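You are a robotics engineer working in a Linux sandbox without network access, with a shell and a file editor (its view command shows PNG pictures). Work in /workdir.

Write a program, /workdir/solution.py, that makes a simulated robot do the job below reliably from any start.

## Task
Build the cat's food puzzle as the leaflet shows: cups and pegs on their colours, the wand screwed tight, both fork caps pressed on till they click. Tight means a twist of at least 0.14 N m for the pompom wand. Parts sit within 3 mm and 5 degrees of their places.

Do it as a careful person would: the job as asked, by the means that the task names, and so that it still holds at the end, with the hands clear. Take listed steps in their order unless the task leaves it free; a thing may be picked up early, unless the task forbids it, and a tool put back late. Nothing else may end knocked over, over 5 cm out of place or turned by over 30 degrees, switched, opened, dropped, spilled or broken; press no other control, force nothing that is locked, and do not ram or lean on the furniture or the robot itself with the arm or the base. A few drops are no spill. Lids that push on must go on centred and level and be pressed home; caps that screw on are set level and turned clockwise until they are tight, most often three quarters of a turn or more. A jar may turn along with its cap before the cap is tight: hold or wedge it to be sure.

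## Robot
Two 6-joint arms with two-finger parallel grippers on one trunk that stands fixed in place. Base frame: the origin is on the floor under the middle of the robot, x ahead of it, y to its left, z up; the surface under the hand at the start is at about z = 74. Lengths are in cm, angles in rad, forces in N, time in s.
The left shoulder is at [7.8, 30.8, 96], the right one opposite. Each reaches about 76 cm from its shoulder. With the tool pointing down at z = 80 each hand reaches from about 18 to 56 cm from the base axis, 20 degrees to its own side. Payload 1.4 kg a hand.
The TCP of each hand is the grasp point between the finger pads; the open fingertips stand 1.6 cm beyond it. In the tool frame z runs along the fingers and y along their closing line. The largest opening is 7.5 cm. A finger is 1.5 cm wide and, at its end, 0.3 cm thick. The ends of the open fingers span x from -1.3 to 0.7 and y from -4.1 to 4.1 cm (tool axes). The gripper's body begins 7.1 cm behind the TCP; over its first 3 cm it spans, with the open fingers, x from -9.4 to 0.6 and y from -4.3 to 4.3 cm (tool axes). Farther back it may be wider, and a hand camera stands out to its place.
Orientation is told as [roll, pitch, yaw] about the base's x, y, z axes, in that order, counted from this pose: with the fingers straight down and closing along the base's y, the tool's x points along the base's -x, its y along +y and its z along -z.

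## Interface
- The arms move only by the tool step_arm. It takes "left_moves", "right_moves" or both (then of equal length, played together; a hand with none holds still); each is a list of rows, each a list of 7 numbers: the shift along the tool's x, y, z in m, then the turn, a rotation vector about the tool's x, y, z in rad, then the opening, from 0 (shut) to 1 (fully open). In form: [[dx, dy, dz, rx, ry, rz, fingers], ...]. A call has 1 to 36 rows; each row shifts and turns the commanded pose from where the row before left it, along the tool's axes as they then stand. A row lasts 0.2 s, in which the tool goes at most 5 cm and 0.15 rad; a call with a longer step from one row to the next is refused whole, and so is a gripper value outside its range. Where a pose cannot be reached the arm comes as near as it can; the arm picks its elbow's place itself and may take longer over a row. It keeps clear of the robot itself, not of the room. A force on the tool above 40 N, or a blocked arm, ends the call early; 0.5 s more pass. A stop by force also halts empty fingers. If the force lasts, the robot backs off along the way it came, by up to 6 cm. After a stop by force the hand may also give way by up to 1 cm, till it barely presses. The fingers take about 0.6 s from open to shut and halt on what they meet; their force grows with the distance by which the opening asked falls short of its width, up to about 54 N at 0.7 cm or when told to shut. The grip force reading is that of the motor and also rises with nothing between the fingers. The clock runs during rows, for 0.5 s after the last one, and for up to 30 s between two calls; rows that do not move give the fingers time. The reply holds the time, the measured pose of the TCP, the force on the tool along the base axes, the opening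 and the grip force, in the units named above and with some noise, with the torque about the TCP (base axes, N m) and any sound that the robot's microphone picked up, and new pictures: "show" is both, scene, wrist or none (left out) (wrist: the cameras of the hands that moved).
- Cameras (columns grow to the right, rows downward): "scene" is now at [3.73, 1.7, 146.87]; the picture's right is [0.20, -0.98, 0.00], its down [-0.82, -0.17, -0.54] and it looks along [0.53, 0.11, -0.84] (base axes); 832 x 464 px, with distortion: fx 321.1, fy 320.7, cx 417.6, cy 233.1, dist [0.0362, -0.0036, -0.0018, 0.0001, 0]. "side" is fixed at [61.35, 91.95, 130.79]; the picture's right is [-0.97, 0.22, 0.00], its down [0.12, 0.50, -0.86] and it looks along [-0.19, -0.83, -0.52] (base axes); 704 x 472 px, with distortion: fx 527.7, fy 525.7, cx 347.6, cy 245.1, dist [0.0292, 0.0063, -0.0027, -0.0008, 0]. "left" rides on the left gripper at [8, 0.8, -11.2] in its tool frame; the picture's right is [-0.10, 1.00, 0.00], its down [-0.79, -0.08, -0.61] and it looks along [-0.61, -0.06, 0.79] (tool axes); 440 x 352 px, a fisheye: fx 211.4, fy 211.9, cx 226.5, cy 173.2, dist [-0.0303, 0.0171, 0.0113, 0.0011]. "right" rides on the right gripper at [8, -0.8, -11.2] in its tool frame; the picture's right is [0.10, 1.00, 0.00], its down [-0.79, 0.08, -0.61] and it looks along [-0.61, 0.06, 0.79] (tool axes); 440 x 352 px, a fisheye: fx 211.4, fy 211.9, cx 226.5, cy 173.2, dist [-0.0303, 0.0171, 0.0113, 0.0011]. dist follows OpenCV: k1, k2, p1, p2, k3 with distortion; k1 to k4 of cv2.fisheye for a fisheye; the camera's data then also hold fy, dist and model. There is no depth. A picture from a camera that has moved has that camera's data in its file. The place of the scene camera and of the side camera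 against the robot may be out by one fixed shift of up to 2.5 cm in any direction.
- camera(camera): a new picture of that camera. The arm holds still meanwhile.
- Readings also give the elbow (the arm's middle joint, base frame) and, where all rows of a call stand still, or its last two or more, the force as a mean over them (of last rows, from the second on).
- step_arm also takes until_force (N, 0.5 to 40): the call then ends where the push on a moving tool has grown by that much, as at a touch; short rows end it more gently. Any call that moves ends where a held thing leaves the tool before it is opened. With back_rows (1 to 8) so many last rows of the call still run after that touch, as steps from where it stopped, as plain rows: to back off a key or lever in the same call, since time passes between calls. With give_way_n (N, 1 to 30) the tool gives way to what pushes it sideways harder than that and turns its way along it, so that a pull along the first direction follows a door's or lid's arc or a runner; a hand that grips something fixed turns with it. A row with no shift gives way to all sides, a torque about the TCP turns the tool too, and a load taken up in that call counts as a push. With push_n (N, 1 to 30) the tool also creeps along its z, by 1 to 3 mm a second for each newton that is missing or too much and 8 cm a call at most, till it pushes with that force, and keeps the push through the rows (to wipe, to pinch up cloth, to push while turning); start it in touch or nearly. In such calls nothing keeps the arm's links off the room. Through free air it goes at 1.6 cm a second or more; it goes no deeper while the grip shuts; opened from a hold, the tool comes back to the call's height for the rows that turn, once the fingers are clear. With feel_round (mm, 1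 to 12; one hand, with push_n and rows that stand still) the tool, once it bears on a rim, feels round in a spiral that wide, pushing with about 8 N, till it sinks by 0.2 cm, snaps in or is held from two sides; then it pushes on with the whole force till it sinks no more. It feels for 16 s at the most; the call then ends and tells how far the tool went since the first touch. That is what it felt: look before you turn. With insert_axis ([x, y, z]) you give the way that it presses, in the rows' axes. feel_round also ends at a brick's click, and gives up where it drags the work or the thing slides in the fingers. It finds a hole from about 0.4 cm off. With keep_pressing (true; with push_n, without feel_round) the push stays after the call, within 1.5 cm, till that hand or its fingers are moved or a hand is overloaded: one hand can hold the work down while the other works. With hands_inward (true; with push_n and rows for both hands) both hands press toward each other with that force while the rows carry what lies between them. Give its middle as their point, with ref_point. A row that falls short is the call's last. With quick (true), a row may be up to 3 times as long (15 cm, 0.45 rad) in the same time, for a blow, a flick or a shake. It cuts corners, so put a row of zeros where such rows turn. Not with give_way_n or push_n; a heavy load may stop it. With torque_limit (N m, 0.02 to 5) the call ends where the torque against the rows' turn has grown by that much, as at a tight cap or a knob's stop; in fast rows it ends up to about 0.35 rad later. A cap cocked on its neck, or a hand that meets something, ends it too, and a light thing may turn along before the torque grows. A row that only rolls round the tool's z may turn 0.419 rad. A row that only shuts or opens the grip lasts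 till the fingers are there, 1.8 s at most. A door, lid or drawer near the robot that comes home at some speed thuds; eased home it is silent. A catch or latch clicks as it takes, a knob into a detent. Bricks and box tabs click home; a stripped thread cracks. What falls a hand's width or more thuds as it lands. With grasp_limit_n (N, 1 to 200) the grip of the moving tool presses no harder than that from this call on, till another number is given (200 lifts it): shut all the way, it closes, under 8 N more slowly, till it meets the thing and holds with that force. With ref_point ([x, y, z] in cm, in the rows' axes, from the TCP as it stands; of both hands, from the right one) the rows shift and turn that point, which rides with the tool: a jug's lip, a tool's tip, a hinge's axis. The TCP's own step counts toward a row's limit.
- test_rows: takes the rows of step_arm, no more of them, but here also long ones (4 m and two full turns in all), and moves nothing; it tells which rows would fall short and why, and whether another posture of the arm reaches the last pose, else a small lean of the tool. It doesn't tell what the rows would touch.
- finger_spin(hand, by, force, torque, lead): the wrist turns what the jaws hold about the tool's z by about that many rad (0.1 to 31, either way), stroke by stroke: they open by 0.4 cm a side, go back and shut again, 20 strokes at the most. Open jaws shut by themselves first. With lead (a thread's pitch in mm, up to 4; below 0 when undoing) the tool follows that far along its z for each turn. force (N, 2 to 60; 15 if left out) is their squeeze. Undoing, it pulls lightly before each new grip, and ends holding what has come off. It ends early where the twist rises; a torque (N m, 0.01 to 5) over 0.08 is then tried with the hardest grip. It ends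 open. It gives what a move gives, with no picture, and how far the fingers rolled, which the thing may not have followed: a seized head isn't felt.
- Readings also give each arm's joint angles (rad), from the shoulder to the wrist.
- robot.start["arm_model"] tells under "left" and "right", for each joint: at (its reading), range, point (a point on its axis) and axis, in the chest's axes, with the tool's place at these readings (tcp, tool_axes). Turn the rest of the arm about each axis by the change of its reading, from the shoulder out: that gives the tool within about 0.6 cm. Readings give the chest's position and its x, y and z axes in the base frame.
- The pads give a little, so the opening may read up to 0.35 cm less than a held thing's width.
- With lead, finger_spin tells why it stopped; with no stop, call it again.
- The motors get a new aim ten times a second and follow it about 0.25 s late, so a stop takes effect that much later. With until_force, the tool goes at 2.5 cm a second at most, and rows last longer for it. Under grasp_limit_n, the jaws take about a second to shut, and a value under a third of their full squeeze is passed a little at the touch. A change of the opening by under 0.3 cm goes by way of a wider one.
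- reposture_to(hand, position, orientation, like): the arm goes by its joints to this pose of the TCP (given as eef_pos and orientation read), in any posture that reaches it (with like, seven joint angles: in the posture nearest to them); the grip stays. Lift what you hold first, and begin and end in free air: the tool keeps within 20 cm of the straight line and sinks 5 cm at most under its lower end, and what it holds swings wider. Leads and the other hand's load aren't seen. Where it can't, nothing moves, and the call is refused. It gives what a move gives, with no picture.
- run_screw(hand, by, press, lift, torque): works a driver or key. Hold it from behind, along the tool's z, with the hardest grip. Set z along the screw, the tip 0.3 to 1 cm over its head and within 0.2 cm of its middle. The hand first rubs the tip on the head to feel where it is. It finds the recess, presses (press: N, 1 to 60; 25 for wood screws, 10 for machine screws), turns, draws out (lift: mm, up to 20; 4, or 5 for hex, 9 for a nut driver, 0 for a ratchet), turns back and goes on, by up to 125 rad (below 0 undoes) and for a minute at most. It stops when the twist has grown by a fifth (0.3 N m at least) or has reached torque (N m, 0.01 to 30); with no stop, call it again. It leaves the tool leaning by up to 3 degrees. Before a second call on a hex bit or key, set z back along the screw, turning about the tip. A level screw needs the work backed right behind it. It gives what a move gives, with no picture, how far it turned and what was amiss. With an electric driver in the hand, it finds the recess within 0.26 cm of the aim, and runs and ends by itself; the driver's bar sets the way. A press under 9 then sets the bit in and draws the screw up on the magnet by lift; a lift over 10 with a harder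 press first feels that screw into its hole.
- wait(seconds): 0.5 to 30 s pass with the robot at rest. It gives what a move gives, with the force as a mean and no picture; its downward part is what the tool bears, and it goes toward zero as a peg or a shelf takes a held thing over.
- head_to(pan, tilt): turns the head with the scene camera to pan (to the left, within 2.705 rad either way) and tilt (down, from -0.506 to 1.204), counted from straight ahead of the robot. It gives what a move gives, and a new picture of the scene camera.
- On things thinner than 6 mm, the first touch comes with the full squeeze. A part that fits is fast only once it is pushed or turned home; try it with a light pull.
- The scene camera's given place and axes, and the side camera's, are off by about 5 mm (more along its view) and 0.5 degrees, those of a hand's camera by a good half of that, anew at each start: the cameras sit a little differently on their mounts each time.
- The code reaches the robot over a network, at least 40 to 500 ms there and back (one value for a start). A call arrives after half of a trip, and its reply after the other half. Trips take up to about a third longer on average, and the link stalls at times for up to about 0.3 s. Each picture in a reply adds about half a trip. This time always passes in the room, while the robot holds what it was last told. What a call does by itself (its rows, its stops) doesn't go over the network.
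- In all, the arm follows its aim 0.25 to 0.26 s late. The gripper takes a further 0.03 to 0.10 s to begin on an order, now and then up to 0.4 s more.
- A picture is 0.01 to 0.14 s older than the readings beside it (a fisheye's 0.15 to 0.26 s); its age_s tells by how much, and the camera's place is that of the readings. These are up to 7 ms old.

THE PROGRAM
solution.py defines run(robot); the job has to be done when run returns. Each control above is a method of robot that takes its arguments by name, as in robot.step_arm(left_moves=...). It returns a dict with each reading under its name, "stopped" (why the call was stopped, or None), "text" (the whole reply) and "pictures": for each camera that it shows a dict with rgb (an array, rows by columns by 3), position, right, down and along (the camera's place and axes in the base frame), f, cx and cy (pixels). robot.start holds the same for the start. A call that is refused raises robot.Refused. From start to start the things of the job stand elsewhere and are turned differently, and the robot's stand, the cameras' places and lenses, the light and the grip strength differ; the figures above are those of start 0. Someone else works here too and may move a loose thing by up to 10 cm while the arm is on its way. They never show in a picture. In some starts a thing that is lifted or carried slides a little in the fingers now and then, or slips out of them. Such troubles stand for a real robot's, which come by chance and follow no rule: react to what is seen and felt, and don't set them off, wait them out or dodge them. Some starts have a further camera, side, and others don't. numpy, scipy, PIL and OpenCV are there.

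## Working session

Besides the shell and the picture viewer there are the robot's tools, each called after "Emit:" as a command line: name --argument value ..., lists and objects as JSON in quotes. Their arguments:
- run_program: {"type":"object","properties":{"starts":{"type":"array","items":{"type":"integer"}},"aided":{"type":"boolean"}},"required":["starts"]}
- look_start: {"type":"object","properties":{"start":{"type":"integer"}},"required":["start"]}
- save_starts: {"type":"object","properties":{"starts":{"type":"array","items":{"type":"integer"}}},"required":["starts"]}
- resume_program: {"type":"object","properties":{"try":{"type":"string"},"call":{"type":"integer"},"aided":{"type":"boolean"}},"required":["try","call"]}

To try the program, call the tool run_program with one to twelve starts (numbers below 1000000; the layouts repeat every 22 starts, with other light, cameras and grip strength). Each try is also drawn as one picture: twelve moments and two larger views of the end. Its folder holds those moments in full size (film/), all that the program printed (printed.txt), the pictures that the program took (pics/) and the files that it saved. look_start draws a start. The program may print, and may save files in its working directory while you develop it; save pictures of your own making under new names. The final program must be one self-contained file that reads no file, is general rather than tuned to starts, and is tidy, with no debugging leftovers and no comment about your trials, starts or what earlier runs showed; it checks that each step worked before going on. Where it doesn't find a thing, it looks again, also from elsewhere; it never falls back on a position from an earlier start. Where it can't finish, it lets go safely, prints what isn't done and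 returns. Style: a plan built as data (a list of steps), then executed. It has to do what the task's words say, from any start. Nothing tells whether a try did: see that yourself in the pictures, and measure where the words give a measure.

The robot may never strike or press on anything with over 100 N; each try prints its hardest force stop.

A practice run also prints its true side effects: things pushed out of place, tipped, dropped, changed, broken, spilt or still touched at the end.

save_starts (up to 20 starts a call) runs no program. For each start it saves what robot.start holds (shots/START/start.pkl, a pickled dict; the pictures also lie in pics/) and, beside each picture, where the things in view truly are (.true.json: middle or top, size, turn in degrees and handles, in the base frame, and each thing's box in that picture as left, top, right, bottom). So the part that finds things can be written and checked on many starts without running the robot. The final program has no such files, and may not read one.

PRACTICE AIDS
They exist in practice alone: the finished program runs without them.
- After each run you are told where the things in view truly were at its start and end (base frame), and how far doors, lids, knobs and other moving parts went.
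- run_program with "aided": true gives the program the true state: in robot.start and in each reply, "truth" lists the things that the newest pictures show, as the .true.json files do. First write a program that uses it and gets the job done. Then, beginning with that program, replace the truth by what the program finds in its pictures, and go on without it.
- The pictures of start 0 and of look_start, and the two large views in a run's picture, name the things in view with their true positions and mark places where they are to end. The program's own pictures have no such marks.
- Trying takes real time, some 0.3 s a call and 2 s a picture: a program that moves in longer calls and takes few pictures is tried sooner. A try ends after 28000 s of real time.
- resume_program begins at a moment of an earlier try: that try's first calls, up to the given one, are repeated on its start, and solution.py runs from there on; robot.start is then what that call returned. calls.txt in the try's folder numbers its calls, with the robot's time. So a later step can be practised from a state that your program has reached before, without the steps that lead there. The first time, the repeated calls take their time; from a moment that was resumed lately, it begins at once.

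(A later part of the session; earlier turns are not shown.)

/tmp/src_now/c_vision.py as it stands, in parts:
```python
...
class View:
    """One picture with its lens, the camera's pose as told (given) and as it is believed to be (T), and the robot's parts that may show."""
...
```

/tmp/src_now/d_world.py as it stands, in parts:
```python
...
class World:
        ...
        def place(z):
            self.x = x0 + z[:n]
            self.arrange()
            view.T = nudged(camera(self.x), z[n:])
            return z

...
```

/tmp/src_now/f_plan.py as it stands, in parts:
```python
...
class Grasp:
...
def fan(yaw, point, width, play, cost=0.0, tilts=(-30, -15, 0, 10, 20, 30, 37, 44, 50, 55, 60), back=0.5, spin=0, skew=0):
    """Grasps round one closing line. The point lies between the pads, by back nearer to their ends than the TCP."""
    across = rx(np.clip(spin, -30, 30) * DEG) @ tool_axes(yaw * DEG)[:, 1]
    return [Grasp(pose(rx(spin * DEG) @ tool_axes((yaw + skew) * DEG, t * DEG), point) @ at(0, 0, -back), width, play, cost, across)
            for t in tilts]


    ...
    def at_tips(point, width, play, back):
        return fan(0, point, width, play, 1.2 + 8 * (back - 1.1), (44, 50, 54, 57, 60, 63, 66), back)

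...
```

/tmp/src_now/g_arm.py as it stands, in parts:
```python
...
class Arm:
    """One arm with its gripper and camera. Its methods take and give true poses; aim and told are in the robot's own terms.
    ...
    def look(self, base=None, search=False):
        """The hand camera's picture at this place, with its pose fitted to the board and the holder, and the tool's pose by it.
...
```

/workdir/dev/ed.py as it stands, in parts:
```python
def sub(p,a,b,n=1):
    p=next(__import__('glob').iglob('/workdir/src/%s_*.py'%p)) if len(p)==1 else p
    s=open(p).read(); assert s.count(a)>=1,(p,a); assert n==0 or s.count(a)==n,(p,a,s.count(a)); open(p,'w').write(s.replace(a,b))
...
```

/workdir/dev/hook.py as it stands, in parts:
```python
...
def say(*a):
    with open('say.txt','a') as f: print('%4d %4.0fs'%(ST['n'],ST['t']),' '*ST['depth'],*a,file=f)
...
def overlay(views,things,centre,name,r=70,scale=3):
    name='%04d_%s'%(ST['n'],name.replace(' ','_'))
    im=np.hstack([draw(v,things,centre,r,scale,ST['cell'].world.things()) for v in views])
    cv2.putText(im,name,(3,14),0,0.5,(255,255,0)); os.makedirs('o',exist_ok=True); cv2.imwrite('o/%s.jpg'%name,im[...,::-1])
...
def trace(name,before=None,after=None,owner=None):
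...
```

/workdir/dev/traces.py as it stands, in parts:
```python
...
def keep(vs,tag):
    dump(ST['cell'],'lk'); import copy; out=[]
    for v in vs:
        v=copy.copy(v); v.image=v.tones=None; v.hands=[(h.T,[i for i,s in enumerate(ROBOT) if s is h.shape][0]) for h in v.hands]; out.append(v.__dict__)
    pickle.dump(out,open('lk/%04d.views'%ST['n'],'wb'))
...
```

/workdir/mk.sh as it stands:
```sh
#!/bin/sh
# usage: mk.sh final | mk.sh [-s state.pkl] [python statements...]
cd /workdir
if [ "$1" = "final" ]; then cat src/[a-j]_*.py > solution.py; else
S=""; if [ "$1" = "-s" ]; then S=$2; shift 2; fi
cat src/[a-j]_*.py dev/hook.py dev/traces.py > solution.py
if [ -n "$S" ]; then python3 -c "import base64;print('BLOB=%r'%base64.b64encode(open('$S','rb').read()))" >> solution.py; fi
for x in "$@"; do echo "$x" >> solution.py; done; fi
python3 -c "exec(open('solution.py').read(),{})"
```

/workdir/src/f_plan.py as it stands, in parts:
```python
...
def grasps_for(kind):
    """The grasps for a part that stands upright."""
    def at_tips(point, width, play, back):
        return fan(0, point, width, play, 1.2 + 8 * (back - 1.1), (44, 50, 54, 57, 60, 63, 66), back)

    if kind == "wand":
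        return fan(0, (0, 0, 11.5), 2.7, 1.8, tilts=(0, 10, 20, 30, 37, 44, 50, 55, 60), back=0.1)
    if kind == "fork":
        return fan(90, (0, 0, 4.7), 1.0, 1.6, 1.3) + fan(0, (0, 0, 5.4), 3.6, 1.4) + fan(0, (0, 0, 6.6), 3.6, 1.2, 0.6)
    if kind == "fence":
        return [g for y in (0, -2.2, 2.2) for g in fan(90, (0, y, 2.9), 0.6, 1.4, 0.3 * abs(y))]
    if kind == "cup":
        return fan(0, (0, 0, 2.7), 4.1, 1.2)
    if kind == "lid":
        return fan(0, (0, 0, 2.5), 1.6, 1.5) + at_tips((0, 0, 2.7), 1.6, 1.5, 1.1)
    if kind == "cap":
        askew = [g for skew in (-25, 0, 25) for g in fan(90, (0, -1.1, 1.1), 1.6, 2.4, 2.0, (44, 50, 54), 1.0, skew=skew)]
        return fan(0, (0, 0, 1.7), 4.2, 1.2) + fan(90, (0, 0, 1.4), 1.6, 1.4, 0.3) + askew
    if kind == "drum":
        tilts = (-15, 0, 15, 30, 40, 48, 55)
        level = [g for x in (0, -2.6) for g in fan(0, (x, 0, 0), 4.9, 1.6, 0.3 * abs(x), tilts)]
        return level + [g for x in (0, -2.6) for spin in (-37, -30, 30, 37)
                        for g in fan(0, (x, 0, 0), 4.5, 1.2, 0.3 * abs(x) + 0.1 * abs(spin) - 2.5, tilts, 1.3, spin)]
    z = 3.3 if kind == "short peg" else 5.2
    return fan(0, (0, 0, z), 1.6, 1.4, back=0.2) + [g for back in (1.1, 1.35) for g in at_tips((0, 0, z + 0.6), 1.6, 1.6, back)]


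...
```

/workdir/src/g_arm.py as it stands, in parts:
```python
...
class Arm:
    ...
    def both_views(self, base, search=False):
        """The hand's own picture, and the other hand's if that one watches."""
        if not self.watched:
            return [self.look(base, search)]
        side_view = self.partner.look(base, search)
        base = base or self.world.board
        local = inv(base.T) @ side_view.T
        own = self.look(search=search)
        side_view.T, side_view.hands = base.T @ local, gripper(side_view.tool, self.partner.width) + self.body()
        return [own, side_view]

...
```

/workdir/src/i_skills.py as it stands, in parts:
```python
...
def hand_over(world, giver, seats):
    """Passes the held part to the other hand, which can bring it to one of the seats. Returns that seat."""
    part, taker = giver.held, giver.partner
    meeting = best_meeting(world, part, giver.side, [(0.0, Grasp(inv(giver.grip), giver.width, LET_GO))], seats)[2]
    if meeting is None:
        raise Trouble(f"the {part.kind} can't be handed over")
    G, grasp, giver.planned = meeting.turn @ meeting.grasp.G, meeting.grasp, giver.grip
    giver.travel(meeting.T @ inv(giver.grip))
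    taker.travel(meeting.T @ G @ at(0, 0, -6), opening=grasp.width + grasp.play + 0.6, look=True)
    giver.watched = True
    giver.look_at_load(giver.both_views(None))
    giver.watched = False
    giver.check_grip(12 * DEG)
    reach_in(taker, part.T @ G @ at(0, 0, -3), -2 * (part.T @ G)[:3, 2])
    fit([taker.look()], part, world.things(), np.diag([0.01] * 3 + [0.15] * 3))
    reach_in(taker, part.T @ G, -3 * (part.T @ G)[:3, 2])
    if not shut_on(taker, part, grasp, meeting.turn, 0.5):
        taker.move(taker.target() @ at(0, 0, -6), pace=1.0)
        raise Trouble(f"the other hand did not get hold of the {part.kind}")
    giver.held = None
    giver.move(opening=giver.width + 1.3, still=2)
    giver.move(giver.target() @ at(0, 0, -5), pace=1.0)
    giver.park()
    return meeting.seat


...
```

```bash
cd /workdir && cat dev/ed.py && cat dev/traces.py && cat dev/hook.py && cat /tmp/o2; cat src/d_world.py
```

```text
def sub(p,a,b,n=1):
    p=next(__import__('glob').iglob('/workdir/src/%s_*.py'%p)) if len(p)==1 else p
    s=open(p).read(); assert s.count(a)>=1,(p,a); assert n==0 or s.count(a)==n,(p,a,s.count(a)); open(p,'w').write(s.replace(a,b))
def span(p,a,b,new):
    p=next(__import__('glob').iglob('/workdir/src/%s_*.py'%p)) if len(p)==1 else p
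    s=open(p).read(); i=s.index(a); j=len(s) if b is None else s.index(b,i+1); open(p,'w').write(s[:i]+new+s[j:])
def _nc(cell,*a): dump(cell,'st'); ST['c0']=time.process_time()
trace('next_carry',_nc,lambda r,cell,*a:'none' if r[2] is None else '%s %s at %s %s %s -> %s (%.0fs cpu; total cpu %.0f wall %.0f)'%(r[1].colour,r[1].kind,ps(r[1].T),r[2].side,gname(r[2].grasp)+' HANDED'*r[2].handed,sname(r[2].seat),time.process_time()-ST['c0'],time.process_time()-ST['cpu'],time.time()-ST['wall']))
trace('carry_out',lambda c,s:'======== '+s.name)
trace('bring_board_near',lambda c:dump(c,'st'))
trace('best_drag',None,lambda r,w,j:'stay' if r is None else '%s %s'%(r[0],tw(between(r[2][0],r[2][-1]))))
trace('drag_board',None,lambda r,c,s,p,way:'miss '+tw(between(way[-1],c.world.board.T)))
MAXT=40
def _rec(c,t,*a):
    ST['tr']=ST.get('tr',0)+1
    if ST['tr']>MAXT: raise TimeoutError('too many troubles')
    return '!!!! %s: %s'%(type(t).__name__,t)
trace('recover',_rec)
_print=print
def print(*a,**k):
    if a and a[0]=='trouble:': say('print',*a)
    else: _print(*a,**k)
trace('find_base',None,lambda r,v,b,p:'%s %.2f %s'%(b.kind,r[0],ps(r[1])))
trace('find_standing',None,lambda r,v,p,*a,**k:'%s %s %.2f %s'%(p.colour,p.kind,r[0],ps(r[1])))
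def _fm(r,c,v,w): overlay([v],c.world.things(),None,'head',0,2); return '\n'+layout(c.world)
trace('find_missing',None,_fm,Cell)
trace('search',lambda c,p,v,e:p.kind,lambda r,c,p,v,e:ps(p.T),Cell)
trace('examine',lambda c,p,pt:str(pt),lambda r,*a:'%.2f %s'%(r[0],ps(r[1])),Cell)
def _ff0(vs,pts,p,th): keep(vs,'ff'); pickle.dump((pts,ST['cell'].world.parts.index(p)),open('lk/%04d.ff'%ST['n'],'wb')); ST['c1']=time.process_time()
def _ff(r,vs,pts,p,th): overlay(vs,[Thing(p.kind,p.shape,p.colour,r[1])],pts[-1],'fallen_'+p.kind); return 'cpu %.0f'%(time.process_time()-ST['c1'])
trace('find_fallen',_ff0,_ff)
trace('hand_over',lambda w,g,s:g.side,lambda r,w,g,s:status(g.partner,'handed'))
trace('best_meeting',None,lambda r,w,p,s,h,se:None if len(h)>1 else '%.1f %s'%(r[0],r[2] and ps(r[2].T)+gname(r[2].grasp)))
trace('shed',lambda *a:'')
trace('inspect',lambda c:'',None,Cell)
def _look(v,a,base=None,search=False): return '%s good %d bias %s'%(a.side[0],v.good,tw(a.bias))
trace('look',None,_look,Arm)
def keep(vs,tag):
    dump(ST['cell'],'lk'); import copy; out=[]
    for v in vs:
        v=copy.copy(v); v.image=v.tones=None; v.hands=[(h.T,[i for i,s in enumerate(ROBOT) if s is h.shape][0]) for h in v.hands]; out.append(v.__dict__)
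    pickle.dump(out,open('lk/%04d.views'%ST['n'],'wb'))
def _lal(r,a,vs,**k): overlay(vs,[a.held]+a.world.bases,a.held.middle,'load_'+a.held.kind,70); return '%s moved %s'%(' '.join('%.0f/%d'%support([v],a.held,a.world.things()) for v in vs),tw(between(vs[0].tool@ST['grip'],vs[0].tool@a.grip)))
trace('look_at_load',lambda a,vs,**k:(ST.update(grip=a.grip),keep(vs,'load'))[0],_lal,Arm)
def _sp0(w,v,p): ST['was']=p.T; keep([v],'spot')
def _sp(r,w,v,p): overlay([v],[p],p.middle,'spot_'+p.kind); return '%.2f moved %s'%(shown_well([v],p,w.things()),tw(between(ST['was'],p.T)))
trace('spot',_sp0,_sp)
def _aw(r,a,pts,*x):
    if not a.watched: return 'NONE'
    s=pts[:3,3]-apply(a.partner.where(),LENS); return 'far %.0f along %.2f cpu %.1f'%(norm(s),abs(unit(s)@a.where()[:3,1]),time.process_time()-ST['c1'])
trace('ask_to_watch',lambda *a:ST.update(c1=time.process_time()),_aw,Arm)
trace('pick',lambda c,p,l:p.kind,lambda r,c,p,l:status(c.arms[l.side],'picked'))
trace('reach_in',None,lambda r,a,T,h:'miss %s'%tw(between(T,a.where())))
trace('hover',None,lambda r,a,*x:_rel(a))
def _rel(a):
    s,t=ST.get('seat',(None,None))
    if s is None or a.held is None: return ''
    m=between(s.T@t,a.load()); R=s.T[:3,:3]; return tw(np.r_[R.T@m[:3],R.T@m[3:]])
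def _seat(a,s,t,*x):
    ST['seat']=(s,t); T=s.T@t@inv(a.grip); v=s.T[:3,:3].T@(T@a.camera)[:3,2]
    return 'tilt %.0f view %.2f %.2f room %.1f gap %.1f'%(math.acos(-T[2,2])/DEG,v[0],v[1],a.room(T),clearance(a.balls(T,False),a.obstacles()))
trace('bear',None,lambda r,a,*x,**k:status(a,'bear '+_rel(a)),Arm)
trace('hook_in',lambda a,s,t,h:'pull %s'%h.pull[:2])
for _n in('sink_straight','rub_in','feel_in'): trace(_n,None,lambda r,a,*x:'%s F%.0f'%(_rel(a),a.force[2]))
trace('sits_home',None,lambda r,a,*x:'%s %s'%(r,_rel(a)))
trace('find_mouth',None,lambda r,*a:ps(r))
def _st(r,w,vs,p): keep(vs,'left'); overlay(vs,[p],p.middle,'left_'+p.kind); s,T=best_pose(vs,p,w.things(),[p.T],np.diag([.04,.04,.04,.2,.2,.2]),300); return '%s %.2f off %s'%(r,s,'' if T is None else tw(between(p.T,T)))
trace('still_there',None,_st)
trace('tighten',lambda a,f,i:'idle %.2f'%i,lambda r,*a:r)
for _n in('press_in','clip_on','set_down'): trace(_n,lambda *a,**k:(ST.update(fresh=True),_seat(*a))[1])
for _n in('screw_on','let_go'): trace(_n,lambda *a,**k:'')
def _mv(r,a,*p,**k):
    if k.get('pace') in(0.27,0.5): status(a,'dn '+_rel(a))
    elif VERBOSE or 'torque_limit' in k or k.get('opening')==0 or k.get('still')==3 and 'grasp_limit_n' in k: status(a,'mv')
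VERBOSE=False
def _se0(a,T,*x): ST['se']=[]
def _se(r,a,T,*x):
    if r>0.35: return 'off %.2f room %.1f '%(r,a.room(a.target()))+' '.join(ST['se'])
trace('settle',_se0,_se,Arm)
_note=Arm.note
def _nt(a,r):
    _note(a,r)
    if 'se' in ST and len(ST['se'])<6 and hasattr(a,'aim'): ST['se'].append('| %s F%s'%(((a.aim-a.told)[:3,3]*10).round(),a.force.round()))
Arm.note=_nt
trace('move',None,_mv,Arm)
_run=run
def run(robot):
    robot=Spy(robot); made=[]
    if BLOB:
        cell=restore(robot,base64.b64decode(BLOB)); G_['Cell'].__new__=lambda *a:cell; Cell.__init__=lambda *a:None; Cell.survey=lambda s:None
        if any(p.fitted for p in cell.world.parts): G_['bring_board_near']=lambda c:None
    init=Cell.__init__
    def spy_init(s,r): init(s,r); made.append(s); ST['cell']=s
    Cell.__init__=spy_init
    if ONLY: 
        co=carry_out; G_['carry_out']=lambda c,s:co(c,s) if s.name in ONLY else None
    try: _run(robot)
    except Exception: say(traceback.format_exc()); print(traceback.format_exc()[-130:])
    say('END cpu %.0f wall %.0f\n'%(time.process_time()-ST['cpu'],time.time()-ST['wall'])+layout(made[0].world)); dump(made[0],'st')
# ======== DEV HOOK
import pickle,time,base64,zlib,traceback,os,io
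np.set_printoptions(precision=2,suppress=True,linewidth=200)
G_=globals(); ST={'n':0,'t':0,'depth':0,'cpu':time.process_time(),'wall':time.time()}; BLOB=None; ONLY=None; CAP=4800
ROBOT=[*FINGERS.values(),*KNUCKLES.values(),PALM,WRIST,LIMB]
def say(*a):
    with open('say.txt','a') as f: print('%4d %4.0fs'%(ST['n'],ST['t']),' '*ST['depth'],*a,file=f)
def tw(t): return '[%s]d [%s]mm'%(' '.join('%.1f'%x for x in t[:3]/DEG),' '.join('%.1f'%x for x in t[3:]*10))
def ps(T): return 'None' if T is None else '(%.1f %.1f %.1f y%.0f l%.0f)'%(*T[:3,3],heading(T)/DEG,math.acos(np.clip(T[2,2],-1,1))/DEG)
class Spy:
    def __init__(s,robot): s.r=robot; s.start=robot.start; s.Refused=robot.Refused
    def __getattr__(s,name):
        def call(**kw):
            if time.time()-ST['wall']>CAP: raise TimeoutError('wall cap')
            try: r=getattr(s.r,name)(**kw)
            except s.Refused as e: say('REFUSED',name,e); raise
            ST['n']+=1; ST['t']=r.get('time_s',ST['t'])
            odd=[l for l in r.get('text','').split('\n') if l and not any(k in l for k in ('time_s','_eef_pos','_orientation','_force:','mean force','_wrist_torque','_grip_width','_joint angles','_elbow','joints allow','chest ','head pan','stops so far','every row is'))]
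            if odd: say('~',name,*[o[:230] for o in odd])
            return r
        return call
def draw(view,things,centre,r=70,scale=3,among=None):
    im=cv2.resize(view.rgb,None,fx=scale,fy=scale,interpolation=cv2.INTER_CUBIC)
    for t in things:
        if t.T is None: continue
        l=match(outline(view,t,among or things),2)
        if not len(l.points): continue
        for p,o in zip(view.project(apply(t.T,l.points)),l.agreeing()): cv2.circle(im,(int(round(((p[0]+.5)*scale-.5)*8)),int(round(((p[1]+.5)*scale-.5)*8))),8,(0,255,0) if o else (255,0,255),-1,cv2.LINE_AA,3)
    if r:
        im=cv2.copyMakeBorder(im,900,900,900,900,0); x,y=(np.clip(view.project(centre),0,view.size)*scale+900).astype(int); im=im[y-r*scale:y+r*scale,x-r*scale:x+r*scale]
    return np.ascontiguousarray(im[::-1,::-1] if view.fisheye else im)
def overlay(views,things,centre,name,r=70,scale=3):
    name='%04d_%s'%(ST['n'],name.replace(' ','_'))
    im=np.hstack([draw(v,things,centre,r,scale,ST['cell'].world.things()) for v in views])
    cv2.putText(im,name,(3,14),0,0.5,(255,255,0)); os.makedirs('o',exist_ok=True); cv2.imwrite('o/%s.jpg'%name,im[...,::-1])
def status(arm,tag=''):
    r=arm.reply; s=arm.side
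    say(tag,'lag',arm.lag()*10,'F',r[s+'_force'],'Tq',r[s+'_wrist_torque'],'w',arm.width,r[s+'_finger_force'],'STOP' if r['stopped'] else '')
def consts():
    C={('c',k):v for k,v in G_.items() if isinstance(v,type) and k in('Cell','World','Arm','Thing','Seat','Leg','Grasp','Place','Hook','Meeting')}
    C.update({('s',k):v for k,v in SHAPES.items()}); C.update({('g',k,i):g for k,v in GRASPS.items() for i,g in enumerate(v)})
    C.update({('r',k,i):g for k,v in RESCUES.items() for i,g in enumerate(v)})
    C.update({('p',i,j):p for i,s in enumerate(PLAN) for j,p in enumerate(s.places)}); return C
def dump(cell,name):
    C={id(v):k for k,v in consts().items()}; C[id(cell.robot)]=('robot',)
    for a in cell.arms.values(): C[id(a.reply)]=('reply',)
    for a in cell.arms.values():
        if a.picture is not None: C[id(a.picture)]=('none',)
    class P(pickle.Pickler):
        def persistent_id(s,o): return C.get(id(o))
    os.makedirs(name,exist_ok=True)
    with open(name+'/%04d.pkl'%ST['n'],'wb') as f: P(f).dump((ST['n'],cell))
def restore(robot,blob):
    C=consts(); C['robot',]=robot; C['reply',]=robot.start; C['none',]=None
    class U(pickle.Unpickler):
        def persistent_load(s,k): return C.get(k)
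    ST['n'],cell=U(io.BytesIO(blob)).load(); return cell
def trace(name,before=None,after=None,owner=None):
    f=G_[name] if owner is None else getattr(owner,name)
    def g(*a,**k):
        if before: 
            m=before(*a,**k)
            if m is not None: say(name,m)
        ST['depth']+=1
        try: r=f(*a,**k)
        finally: ST['depth']-=1
        if after:
            m=after(r,*a,**k)
            if m is not None: say('=',name,m)
        return r
    if owner is None:
        G_[name]=g
        for s in PLAN:
            if s.fasten is f: s.fasten=g
    else: setattr(owner,name,g)
def gname(g): 
    k,i=next(((k,v.index(g)) for k,v in [*GRASPS.items(),*RESCUES.items()] if g in v),(0,-1)); return 'g%d t%.0f w%.1f'%(i,math.acos(-g.G[2,2])/DEG,g.width)
def sname(s): return 'SHED' if s is None else '%s%s'%('table' if s.carrier is None else s.carrier.kind,ps(s.local))
def layout(w): return '\n'.join('      %s %s %s %s'%(t.kind,t.colour,ps(t.T),'F' if t.fitted else '' if t.carrier is None else t.carrier.kind) for t in [w.board,w.holder,w.leaflet]+w.parts)
17 drag 45s ['[0.0 0.0 3.0]d [-37.6 -30.9 0.0]mm'] cpu 56 wdR fkR fkR dmL cpL cpL sgR(9) MAKESHIFT:board(11.4 3.6 1.2 y0 l0) sgR(6)[4,3] tgR tgR tgR feR feR feR cpL(8) cpL(6) cpL ldL(6) ldL ldL
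11 drag 45s ['[0.0 0.0 18.5]d [-28.0 -3.8 0.0]mm', '[0.0 0.0 -2.7]d [-19.6 20.4 0.0]mm'] cpu 116 wdR fkR> fkL fkR[1,4] dmL cpL[1,4] cpL sgR(11) tgR(19) tgR(16) tgR(14) SHED MAKESHIFT:None sgR>(14)[4,inf] sgR feR feR feR cpL(6) cpL cpL ldL(6) ldL ldL
# ----------------------------------------------------------------------------- what is known


def sagged(q, errors):
    """True joint angles from read ones: each joint has an offset, and four of them give under the arm's weight."""
    forearm = q[1] + q[2] - math.pi / 2
    hand = math.cos(forearm + q[3]) * math.sin(q[4])
    load = [0, math.sin(q[1]) + 0.8 * math.cos(forearm) + 0.3 * hand, math.cos(forearm) + 0.4 * hand, hand,
            math.sin(forearm + q[3]) * math.cos(q[4]), 0]
    return q + errors[:6] + load * np.r_[0, errors[6:10], 0]


def slopes(function, x):
    """The twists of a pose for a unit change of each of its arguments."""
    here = function(x)
    return np.array([between(here, function(x + 1e-4 * e)) for e in np.eye(len(x))]).T / 1e-4


def level_freedom(shift, turn, lift=0.001):
    return np.diag([0, 0, turn, shift, shift, lift])[:, 2:]


@dataclass
class Finding:
    """An estimate, with the camera's pose, and how many points of an outline bear it out, of those that should show."""
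    good: int
    shown: int
    x: np.ndarray
    cov: np.ndarray
    camera: np.ndarray

    @property
    def share(self):
        return self.good / max(self.shown, 1)


class World:
    """The things on the table, and one joint estimate of the errors of arms and cameras and of the places of board and holder."""

    SLOTS = {"left": slice(0, 16), "right": slice(16, 32), "head": slice(32, 38), "board": slice(38, 41), "holder": slice(41, 44)}

    def __init__(self):
        arm = [0.04] * 6 + [0.015] * 4 + [0.004] * 3 + [0.25] * 3
        self.x = np.zeros(44)
        self.cov = np.diag(np.r_[arm, arm, [0.01] * 3, [1.5] * 3, [0.1, 3, 3] * 2] ** 2)
        self.board, self.holder = Thing("board", SHAPES["board"], "wood"), Thing("holder", SHAPES["holder"], "dark")
        self.leaflet = Thing("leaflet", SHAPES["leaflet"], "paper")
        self.parts, self.last_seen = [], {}

    @property
    def bases(self):
        return [t for t in (self.board, self.holder) if t.T is not None]

    def things(self, without=()):
        return [t for t in (self.board, self.holder, self.leaflet, *self.parts) if t.T is not None and t not in without]

    def obstacles(self, without=()):
        """What a hand must keep clear of. A lost part may still be where it was last, until it has been looked for."""
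        return self.things(without) + [ghost for part, ghost in self.last_seen.items() if part.T is None and ghost.vague] + [TRUNK]

    def arrange(self):
        for base in self.bases:
            yaw, x, y = self.x[self.SLOTS[base.kind]]
            base.T = at(x, y, TABLE, yaw)
        for part in self.parts:
            if part.carrier is not None and part.carrier.T is not None:
                part.T = part.carrier.T @ part.local

    def loosen(self, base, shift, turn, T=None):
        """Allows for the board or the holder having moved by about so much, or to about T."""
        slot = self.SLOTS[base.kind]
        self.cov[slot, slot] += np.diag([turn, shift, shift]) ** 2
        if T is not None:
            self.x[slot], base.T = (heading(T), T[0, 3], T[1, 3]), T
            self.arrange()

    def lose(self, part, T, fell=False):
        """Notes that a part is no longer at the pose T, and has to be looked for."""
        self.last_seen[part], part.fitted = Thing(part.kind, part.shape, part.colour, T, not fell, fitted=part.fitted), None
        part.put(None)

    def errors(self, source, x=None):
        return (self.x if x is None else x)[self.SLOTS[source]]

    def weigh(self, view, camera, wobble, anchors, search=False, slack=0.0):
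        """What the edges of the anchors in a picture would make of the estimate. The first anchor may have moved by slack.

        camera gives the picture's pose from the estimate, and wobble is the covariance of what a single picture adds to it."""
        x0, n, things = self.x.copy(), len(self.x), self.things()
        cov = block_diag(self.cov, wobble)
        if slack:
            cov[(self.SLOTS[anchors[0].kind],) * 2] += np.diag([slack / 16, slack, slack]) ** 2
        moves_camera = np.c_[slopes(camera, x0), np.eye(6)]

        def place(z):
            self.x = x0 + z[:n]
            self.arrange()
            view.T = nudged(camera(self.x), z[n:])
            return z

        def moves(thing):
            """The twist of a thing against the camera, about the camera, for a change of each unknown."""
            twists = -moves_camera
            if thing.kind in self.SLOTS:
                twists[2:5, self.SLOTS[thing.kind]] += np.eye(3)
                twists[3:, self.SLOTS[thing.kind].start] += np.cross(UP, view.eye - thing.T[:3, 3])
            return twists

        z = place(np.zeros(n + 6))
        if search:
            line = outline(view, anchors[0], things)
            M = moves(line.thing)
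            spread = np.linalg.cholesky(M @ cov @ M.T)
            z = place(cov @ M.T @ np.linalg.solve(spread.T, seek([line], view.eye, spread)[0]))
        prior = H = np.linalg.inv(cov)
        for reach in (5, 3, 2):
            lines = [match(outline(view, t, things), reach) for t in anchors]
            for _ in range(3):
                H, g = prior.copy(), prior @ z
                for line in lines:
                    if line.found.sum() > 8:
                        J, w = levers(line, view.eye) @ moves(line.thing), trust(line, reach)
                        H += J.T @ (J * w[:, None])
                        g += J.T @ (w * line.misses())
                z = place(z - np.linalg.solve(H, g))
        finding = Finding(int(lines[0].agreeing().sum()), len(lines[0].points), self.x, np.linalg.inv(H)[:n, :n], view.T)
        place(np.zeros(n + 6))
        return finding

    def adopt(self, view, finding):
        """Takes over a finding if its picture bears it out; returns whether it does."""
        if finding.share > 0.35:
            self.x, self.cov, view.T = finding.x, finding.cov, finding.camera
            self.arrange()
        return finding.share > 0.35
```

```bash
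cd /workdir && ps aux | grep feas | head; cat dev/feas.py; cat dev/fake.py | head -150
```

```text
agent    13865  0.0  0.0   4320  2660 ?        S    06:06   0:00 grep feas
exec(open('/workdir/dev/lib.py').read())
import sys
def sim(c,steps=None):
    w=c.world; out=[]
    for step in PLAN:
        if steps and step.name not in steps: continue
        for _ in range(12):
            places=open_places(w,step)
            if not places: break
            t0=time.process_time(); place,part,leg=next_carry(c,places); dt=time.process_time()-t0
            if leg is None:
                place=places[0]; part=next(p for p in w.parts if place.takes(p) and not p.fitted)
                out.append('NONE(%s %s)'%(part.kind,ps(part.T))); part.put(w.board.T@place.local,w.board); part.fitted=place; continue
            if leg.seat is None: out.append('SHED'); leg.seat=Seat(standing(part.kind,*free_spots(w,part)[0][0]))
            ob=w.obstacles(without=[part]); cs=[Choice(w,leg.side,part.kind,s,[leg.grasp],ob).best()[0] for s in (Seat(part.T),leg.seat)]
            if leg.grasp.slack>.9 or leg.grasp.play==1.0:
                a=c.arms[leg.side]; a.held=part; a.grip=inv(leg.grasp.G); a.width=leg.grasp.width; d=destination(w,a,[leg.seat]) or destination(w,a,resting_places(w,part)); a.held=None
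                out.append('MAKESHIFT:%s'%(d and sname(d[0]))); leg.seat=d[0] if d else Seat(standing(part.kind,*free_spots(w,part)[0][0]))
            part.put(leg.seat.T,leg.seat.carrier)
            done=leg.seat.local is place.local
            if done: part.fitted=place
            out.append(part.kind[0]+part.kind[-1]+leg.side[0].upper()+('' if done else '>')+('H' if leg.handed else '')+('(%.0f)'%dt if dt>6 else '')+('[%.0f,%.0f]'%tuple(cs) if max(cs)>3.6 else ''))
    return out
if __name__=='__main__':
  for L in eval(sys.argv[1]):
    f='/workdir/dev/L/%04d.pkl'%L
    if not os.path.exists(f): continue
    c=state(f); w=c.world; t0=time.process_time(); dr=[]
    jobs=[(place.kind,place.seats(w.board)) for step in PLAN for place in step.places if place.kind!="lid"]
    for _ in range(3):
        drag=best_drag(w,jobs)
        if drag is None: break
        dr.append(tw(between(drag[2][0],drag[2][-1]))); w.loosen(w.board,0,0,drag[2][-1])
    t1=time.process_time(); out=sim(c)
    print(L,'drag %.0fs'%(t1-t0),dr,'cpu %.0f'%(time.process_time()-t1),' '.join(out),flush=True)
# kinematic stand-in robot for logic tests: python3 dev/fake.py LAYOUT SLIP_PROB SEED [statements]
exec(open('/workdir/dev/lib.py').read()); import sys,shutil
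L,SLIP,SEED=int(sys.argv[1]),float(sys.argv[2]),int(sys.argv[3]); rng=np.random.default_rng(SEED)
W=state('/workdir/dev/L/%04d.pkl'%L).world
D='/workdir/runs/f_start%d'%L; shutil.rmtree(D,ignore_errors=True); os.makedirs(D); os.chdir(D)
exec(open('/workdir/dev/hook.py').read()); exec(open('/workdir/dev/traces.py').read()); CAP=1e9
src=open('/workdir/dev/fall.py').read(); exec(src[src.index('def rest'):src.index('for kind in sys')])
J={k:json.load(open(sorted(glob.glob('/workdir/runs/028_start17/pics/*_%s.json'%k))[1])) for k in('left','right','scene')}
RAYS={}
def ground(p):
    P=apply(p.T,p.shape.corners); z=np.full(len(P),TABLE)
    for b,top in((W.board,BOARD_TOP),(W.holder,HOLDER_TOP)): z[b.shape.distance(apply(inv(b.T),P*(1,1,0)+(0,0,TABLE+.5)))<0]=TABLE+top
    return (P[:,2]-z).min()
def seat_of(p):
    S=[W.board.T@pl.local for s in PLAN for pl in s.places if pl.kind.replace('short','tall')==p.kind.replace('short','tall')]+[W.holder.T@T for T in HOLDER_PLACES.get(p.kind.replace('short','tall'),())]
    return next((T for T in S if norm((T-p.T)[:2,3])<(1.2 if p.kind=='cap' else .3) and p.T[2,2]>(.3 if p.kind=='drum' else .9) and p.T[2,3]<T[2,3]+2.5),None)
class Bot:
    Refused=KeyError
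    def __init__(s):
        s.aim={k:pose(DOWN,(25,45*v,98)) for k,v in SIDE.items()}; s.T=dict(s.aim); s.w={k:7.5 for k in SIDE}; s.held={k:None for k in SIDE}; s.f={k:0 for k in SIDE}; s.t=0; s.turn=0; s.snap=set()
        s.start=s.reply(['left','right'])
    def pic(s,k):
        j=dict(J[k]); size=(464,832) if k=='scene' else (352,440)
        if k!='scene':
            C=s.T[k]@pose(rot(rotvec(np.array([[-.1*SIDE[k],1,0],[-.79,-.08*SIDE[k],-.61],[-.61,-.06*SIDE[k],.79]]).T)),LENS+(0,.8*SIDE[k],0)); j.update(position=C[:3,3],right=C[:3,0],down=C[:3,1],along=C[:3,2])
        j['rgb']=np.zeros(size+(3,),np.uint8); v=View(j)
        if k not in RAYS: RAYS[k]=v.rays(np.mgrid[:size[0],:size[1]][::-1].reshape(2,-1).T)@v.T[:3,:3]
        hands=[t for h in SIDE for t in gripper(s.T[h],s.w[h])[:2 if h==k else 5]]
        c=cast(v.eye,RAYS[k]@v.T[:3,:3].T,W.things()+hands)[2].reshape(size+(3,))
        j['rgb']=np.uint8(np.clip(cv2.GaussianBlur(c,(0,0),.7)+rng.normal(0,2,c.shape),0,255)); return j
    def reply(s,show=(),**k):
        r=dict(time_s=s.t,stopped=None,text='',pictures={c:s.pic(c) for c in show})
        for h in SIDE: r.update({h+'_eef_pos':s.T[h][:3,3],h+'_orientation':Rotation.from_matrix(s.T[h][:3,:3]@DOWN).as_euler('xyz'),h+'_joint angles':np.insert(joints(h,s.T[h])[0],2,0),h+'_grip_width':s.w[h],h+'_force':[0,0,s.f[h]],h+'_wrist_torque':[0,0,float(.3*(s.turn>4))],h+'_finger_force':0})
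        r.update(k); return r
    def release(s,h,fell=False):
        p=s.held[h][0]; s.held[h]=None
        if any(x and x[0] is p for x in s.held.values()): return
        T=None if fell else seat_of(p)
        if p.kind=='wand' and T is None: s.turn=0
        if T is not None: p.T=T; return
        if fell or not upright(p.T): p.T=rest(p.kind,Rotation.random(random_state=rng).as_matrix() if fell else p.T[:3,:3],p.middle[:2]+fell*rng.normal(0,4,2))
        p.T=raised(p.T,-ground(p))
        if fell: say('### FELL',p.kind,ps(p.T))
    def step_arm(s,show='none',left_moves=None,right_moves=None,**o):
        h='left' if left_moves else 'right'; k={}; worst=(9,'')
        for r in left_moves or right_moves:
            assert norm(r[:3])<=.05 and norm(r[3:6])<=.15 and 0<=r[6]<=1
            was=s.T[h]; s.aim[h]=s.aim[h]@pose(rot(r[3:6]),np.array(r[:3])*100); s.T[h]=s.aim[h]; s.t+=.2; s.f[h]=0
            if s.held[h] and r[6]*7.5>s.w[h]: s.release(h)
            if s.held[h]:
                p,G=s.held[h]; T=seat_of(p); T=T if T is not None and (p.T-T)[2,3]<1.15 else None; p.T=s.T[h]@G; T=seat_of(p) if T is None else T; gap=ground(p) if T is None else (p.T-T)[2,3]-.3*(p.kind=='wand' and s.turn==0)
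                if gap<0:
                    Jq=slopes(lambda q:forward(h,q)[0],joints(h,s.T[h])[0]); lev=(p.T-s.T[h])[:3,3]; give=Jq@(Jq.T@np.r_[np.cross(lev,UP),UP]/STIFFNESS)
                    s.f[h]=float(-gap/(give[5]+np.cross(give[:3],lev)[2])); s.T[h]=nudged(s.T[h],give*s.f[h]); p.T=s.T[h]@G
                if T is not None and (p.T-T)[2,3]<(.5 if p.kind in('cap','wand','lid') else 1): s.T[h]=shifted(s.T[h],(T-p.T)[:3,3]*(1,1,0)); p.T=s.T[h]@G
                if T is not None and p.kind=='cap' and s.f[h]>6: k['heard']='snap'
                if T is not None and p.kind=='wand' and 'torque_limit' in o: s.turn-=between(was,s.T[h])[2]
                if gap>4 and norm(r[:3])>.01 and rng.random()<SLIP: s.release(h,True)
            if not s.held[h]:
                if r[6]*7.5<s.w[h]-.05:
                    g=np.mgrid[-1.5:.61:.3,-s.w[h]/2:s.w[h]/2:.05,-1:1.5:.3].reshape(3,-1).T
                    for p in W.parts+[W.board]:
                        y=g[p.shape.distance(apply(inv(p.T)@s.T[h],g))<0,1]
                        if len(y) and np.ptp(y)>r[6]*7.5 and p is not W.board: s.w[h]=np.ptp(y); p.T=shifted(p.T,-s.T[h][:3,1]*(y.max()+y.min())/2); s.held[h]=(p,inv(s.T[h])@p.T); break
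                if not s.held[h]: s.w[h]=r[6]*7.5
            B=placed(hand_balls(h,round(s.w[h],1)),s.T[h])
            worst=min([worst]+[(clearance(B,[t],1),t.kind) for t in W.things([x[0] for x in s.held.values() if x])+whole_hand(s.T[OTHER[h]],s.w[OTHER[h]],0) if norm(t.middle-s.T[h][:3,3])<t.shape.radius+25])
        if worst[0]<-.25: say('### HIT %.2f %s'%worst,h)
        s.t+=.5; return s.reply([h] if show=='wrist' else [],**k)
    def test_rows(s,**k): return {'text':''}
    def head_to(s,**k): return s.reply(['scene'])
    def reposture_to(s,**k): s.aim[k['hand']]=s.T[k['hand']]; return s.reply()
jobs=[(place.kind,place.seats(W.board)) for step in PLAN for place in step.places if place.kind in ("wand","fork","drum","cap","fence")]
drag=best_drag(W,jobs)
if drag: W.loosen(W.board,0,0,drag[2][-1])
def bring_board_near(c): pass
for x in sys.argv[4:]: exec(x)
run(Bot())
print(L,'truly off:',[(p.kind,ps(p.T)) for p in W.parts if not any(pl.takes(p) and norm((W.board.T@pl.local-p.T)[:3,3])<.3 for s in PLAN for pl in s.places)])
```

```bash
cd /workdir && cat > /tmp/e.py <<'EOF'
exec(open('/workdir/dev/ed.py').read())
sub('f','''        return fan(0, (0, 0, 2.7), 4.1, 1.2)
''','''        return fan(0, (0, 0, 2.7), 4.1, 1.2) + at_tips((0, 0, 2.6), 4.1, 1.2, 1.1)
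''')
sub('g','''        """The hand's own picture, and the other hand's if that one watches."""
        if not self.watched:
            return [self.look(base, search)]
        side_view = self.partner.look(base, search)
''','''        """The hand's own picture, and the other hand's if that one watches and can tell where it is."""
        try:
            side_view = self.partner.look(base, search) if self.watched else None
        except Trouble:
            self.watched = False
        if not self.watched:
            return [self.look(base, search)]
''')
sub('i','meeting.turn, 0.5)','meeting.turn, 0.7)')
sub('/workdir/dev/traces.py','''trace('look',None,_look,Arm)
''','''trace('look',None,_look,Arm)
_vi=View.__init__
def _vi2(s,*a,**k): _vi(s,*a,**k); ST['view']=s
View.__init__=_vi2
_lk=Arm.look
def _lk2(a,*x,**k):
    try: return _lk(a,*x,**k)
    except Trouble as t:
        say('LOOKFAIL',a.side,t); v=ST['view']; keep([v],'fail'); overlay([v],a.world.bases,None,'lookfail',0,2); raise
Arm.look=_lk2
''')
sub('/workdir/dev/fake.py','''if place.kind in ("wand","fork","drum","cap","fence")]''','''if place.kind!="lid"]''')
EOF
python3 /tmp/e.py; ./mk.sh; (python3 dev/feas.py '[18]' > /tmp/o3 2>&1 &) ; for r in runs/03[0-7]_*; do n=$(grep -a -c 'slipped out' $r/say.txt); m=$(grep -a -c 'slid in' $r/say.txt); k=$(grep -a -c '= pick' $r/say.txt); echo -n "$(basename $r):$((n/2))/$((m))/$k  "; done
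```

```text
030_start45:0/0/0  030_start46:0/0/0  030_start47:0/0/0  030_start48:0/0/0  030_start49:0/0/0  030_start50:0/0/0  030_start51:0/0/0  030_start52:0/0/0  030_start53:0/0/0  030_start54:0/0/0  030_start56:0/0/0  030_start58:0/0/0  031_start45:0/2/0  031_start46:0/0/0  031_start47:1/2/0  031_start48:0/0/0  031_start49:0/0/0  031_start50:0/0/0  031_start51:3/0/0  031_start52:0/0/0  031_start53:0/0/0  031_start54:0/0/0  031_start56:0/0/0  031_start58:0/2/0  032_start49:0/0/0  033_start49:0/0/0  034_start49:0/0/0  035_start49:0/0/0  036_start54:0/0/0  037_start66:0/0/0  037_start69:1/0/0  037_start70:4/0/0  037_start77:0/0/0  037_start79:1/0/0  037_start81:3/0/0  037_start82:1/0/0  037_start83:0/0/0  037_start84:5/2/0  037_start85:1/0/0  037_start86:0/0/0  037_start87:1/0/0  
```

```bash
cd /workdir && grep -a -E 'slipped out|left the tool' runs/0*/say.txt | grep -a -v print | cut -c1-200 | head -40
```

```text
runs/025_start12/say.txt: 575 1719s      ~ step_arm heard: thud stopped in row 17 (right hand): the held thing left the tool; the commanded pose is now the measured one
runs/025_start12/say.txt: 575 1719s   recover !!!! Trouble: the fence slipped out of the fingers
runs/025_start12/say.txt: 665 1964s     ~ step_arm heard: thud stopped in row 25 (right hand): the held thing left the tool; the commanded pose is now the measured one
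runs/025_start5/say.txt:  34  170s     ~ step_arm stopped in row 1 (left hand): the held thing left the tool; the commanded pose is now the measured one
runs/025_start6/say.txt: 637 1930s      ~ step_arm right hand out of reach, approached as far as the arm can: row 9 (row 9: the arm would meet the other arm; short by 2.1 cm and 0.035 rad) heard: thud
runs/025_start6/say.txt: 637 1930s   recover !!!! Trouble: the fence slipped out of the fingers
runs/026_start11/say.txt: 584 1577s       ~ step_arm stopped in row 14 (right hand): the held thing left the tool; the commanded pose is now the measured one
runs/026_start11/say.txt: 584 1577s   recover !!!! Trouble: the fence slipped out of the fingers
runs/026_start13/say.txt: 361 1025s     ~ step_arm heard: thud stopped in row 31 (right hand): the held thing left the tool; the commanded pose is now the measured one
runs/026_start17/say.txt: 235  631s      ~ step_arm stopped in row 1 (right hand): the held thing left the tool; the commanded pose is now the measured one
runs/026_start17/say.txt: 235  631s   recover !!!! Trouble: the short peg slipped out of the fingers
runs/026_start17/say.txt: 447 1111s       ~ step_arm heard: thud stopped in row 19 (right hand): the held thing left the tool; the commanded pose is now the measured one
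runs/026_start17/say.txt: 447 1111s   recover !!!! Trouble: the fence slipped out of the fingers
runs/026_start18/say.txt: 666 1515s     ~ step_arm heard: thud, thud, thud stopped in row 10 (right hand): the held thing left the tool; the commanded pose is now the measured one
runs/026_start19/say.txt: 375 1076s   recover !!!! Trouble: the fence slipped out of the fingers
runs/026_start19/say.txt: 376 1077s     ~ step_arm stopped in row 1 (right hand): the held thing left the tool; the commanded pose is now the measured one
runs/026_start19/say.txt: 518 1507s     ~ step_arm heard: thud stopped in row 31 (right hand): the held thing left the tool; the commanded pose is now the measured one
runs/026_start20/say.txt: 254  625s       ~ step_arm stopped in row 8 (left hand): the held thing left the tool; the commanded pose is now the measured one
runs/026_start20/say.txt: 254  625s   recover !!!! Trouble: the fork slipped out of the fingers
runs/026_start20/say.txt: 730 2127s       ~ step_arm heard: thud stopped in row 18 (right hand): the held thing left the tool; the commanded pose is now the measured one
runs/026_start20/say.txt: 730 2127s   recover !!!! Trouble: the fence slipped out of the fingers
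runs/026_start26/say.txt: 465 1103s       ~ step_arm stopped in row 11 (left hand): the held thing left the tool; the commanded pose is now the measured one
runs/026_start26/say.txt: 465 1103s   recover !!!! Trouble: the tall peg slipped out of the fingers
runs/026_start26/say.txt: 497 1224s       ~ step_arm stopped in row 1 (right hand): the held thing left the tool; the commanded pose is now the measured one
runs/026_start26/say.txt: 499 1236s   recover !!!! Trouble: the short peg slipped out of the fingers
runs/026_start29/say.txt: 483 1325s       ~ step_arm stopped in row 20 (right hand): the held thing left the tool; the commanded pose is now the measured one
runs/026_start29/say.txt: 483 1325s   recover !!!! Trouble: the fence slipped out of the fingers
runs/031_start47/say.txt: 179  649s     ~ step_arm stopped in row 14 (right hand): the held thing left the tool; the commanded pose is now the measured one
runs/031_start47/say.txt: 179  649s   recover !!!! Trouble: the wand slipped out of the fingers
runs/031_start51/say.txt: 250  648s      ~ step_arm stopped in row 7 (left hand): the held thing left the tool; the commanded pose is now the measured one
runs/031_start51/say.txt: 252  657s   recover !!!! Trouble: the drum slipped out of the fingers
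runs/031_start51/say.txt: 282  739s       ~ step_arm stopped in row 2 (left hand): the held thing left the tool; the commanded pose is now the measured one
runs/031_start51/say.txt: 285  743s   recover !!!! Trouble: the drum slipped out of the fingers
runs/031_start51/say.txt: 414 1150s      ~ step_arm stopped in row 1 (left hand): the held thing left the tool; the commanded pose is now the measured one
runs/031_start51/say.txt: 414 1150s   recover !!!! Trouble: the cap slipped out of the fingers
runs/037_start69/say.txt: 796 2059s      ~ step_arm stopped in row 7 (left hand): the held thing left the tool; the commanded pose is now the measured one
runs/037_start69/say.txt: 797 2061s   recover !!!! Trouble: the lid slipped out of the fingers
runs/037_start70/say.txt: 324  831s       ~ step_arm heard: thud stopped in row 18 (left hand): the held thing left the tool; the commanded pose is now the measured one
runs/037_start70/say.txt: 325  832s   recover !!!! Trouble: the cap slipped out of the fingers
runs/037_start70/say.txt: 429 1226s      ~ step_arm stopped in row 9 (right hand): the held thing left the tool; the commanded pose is now the measured one
```

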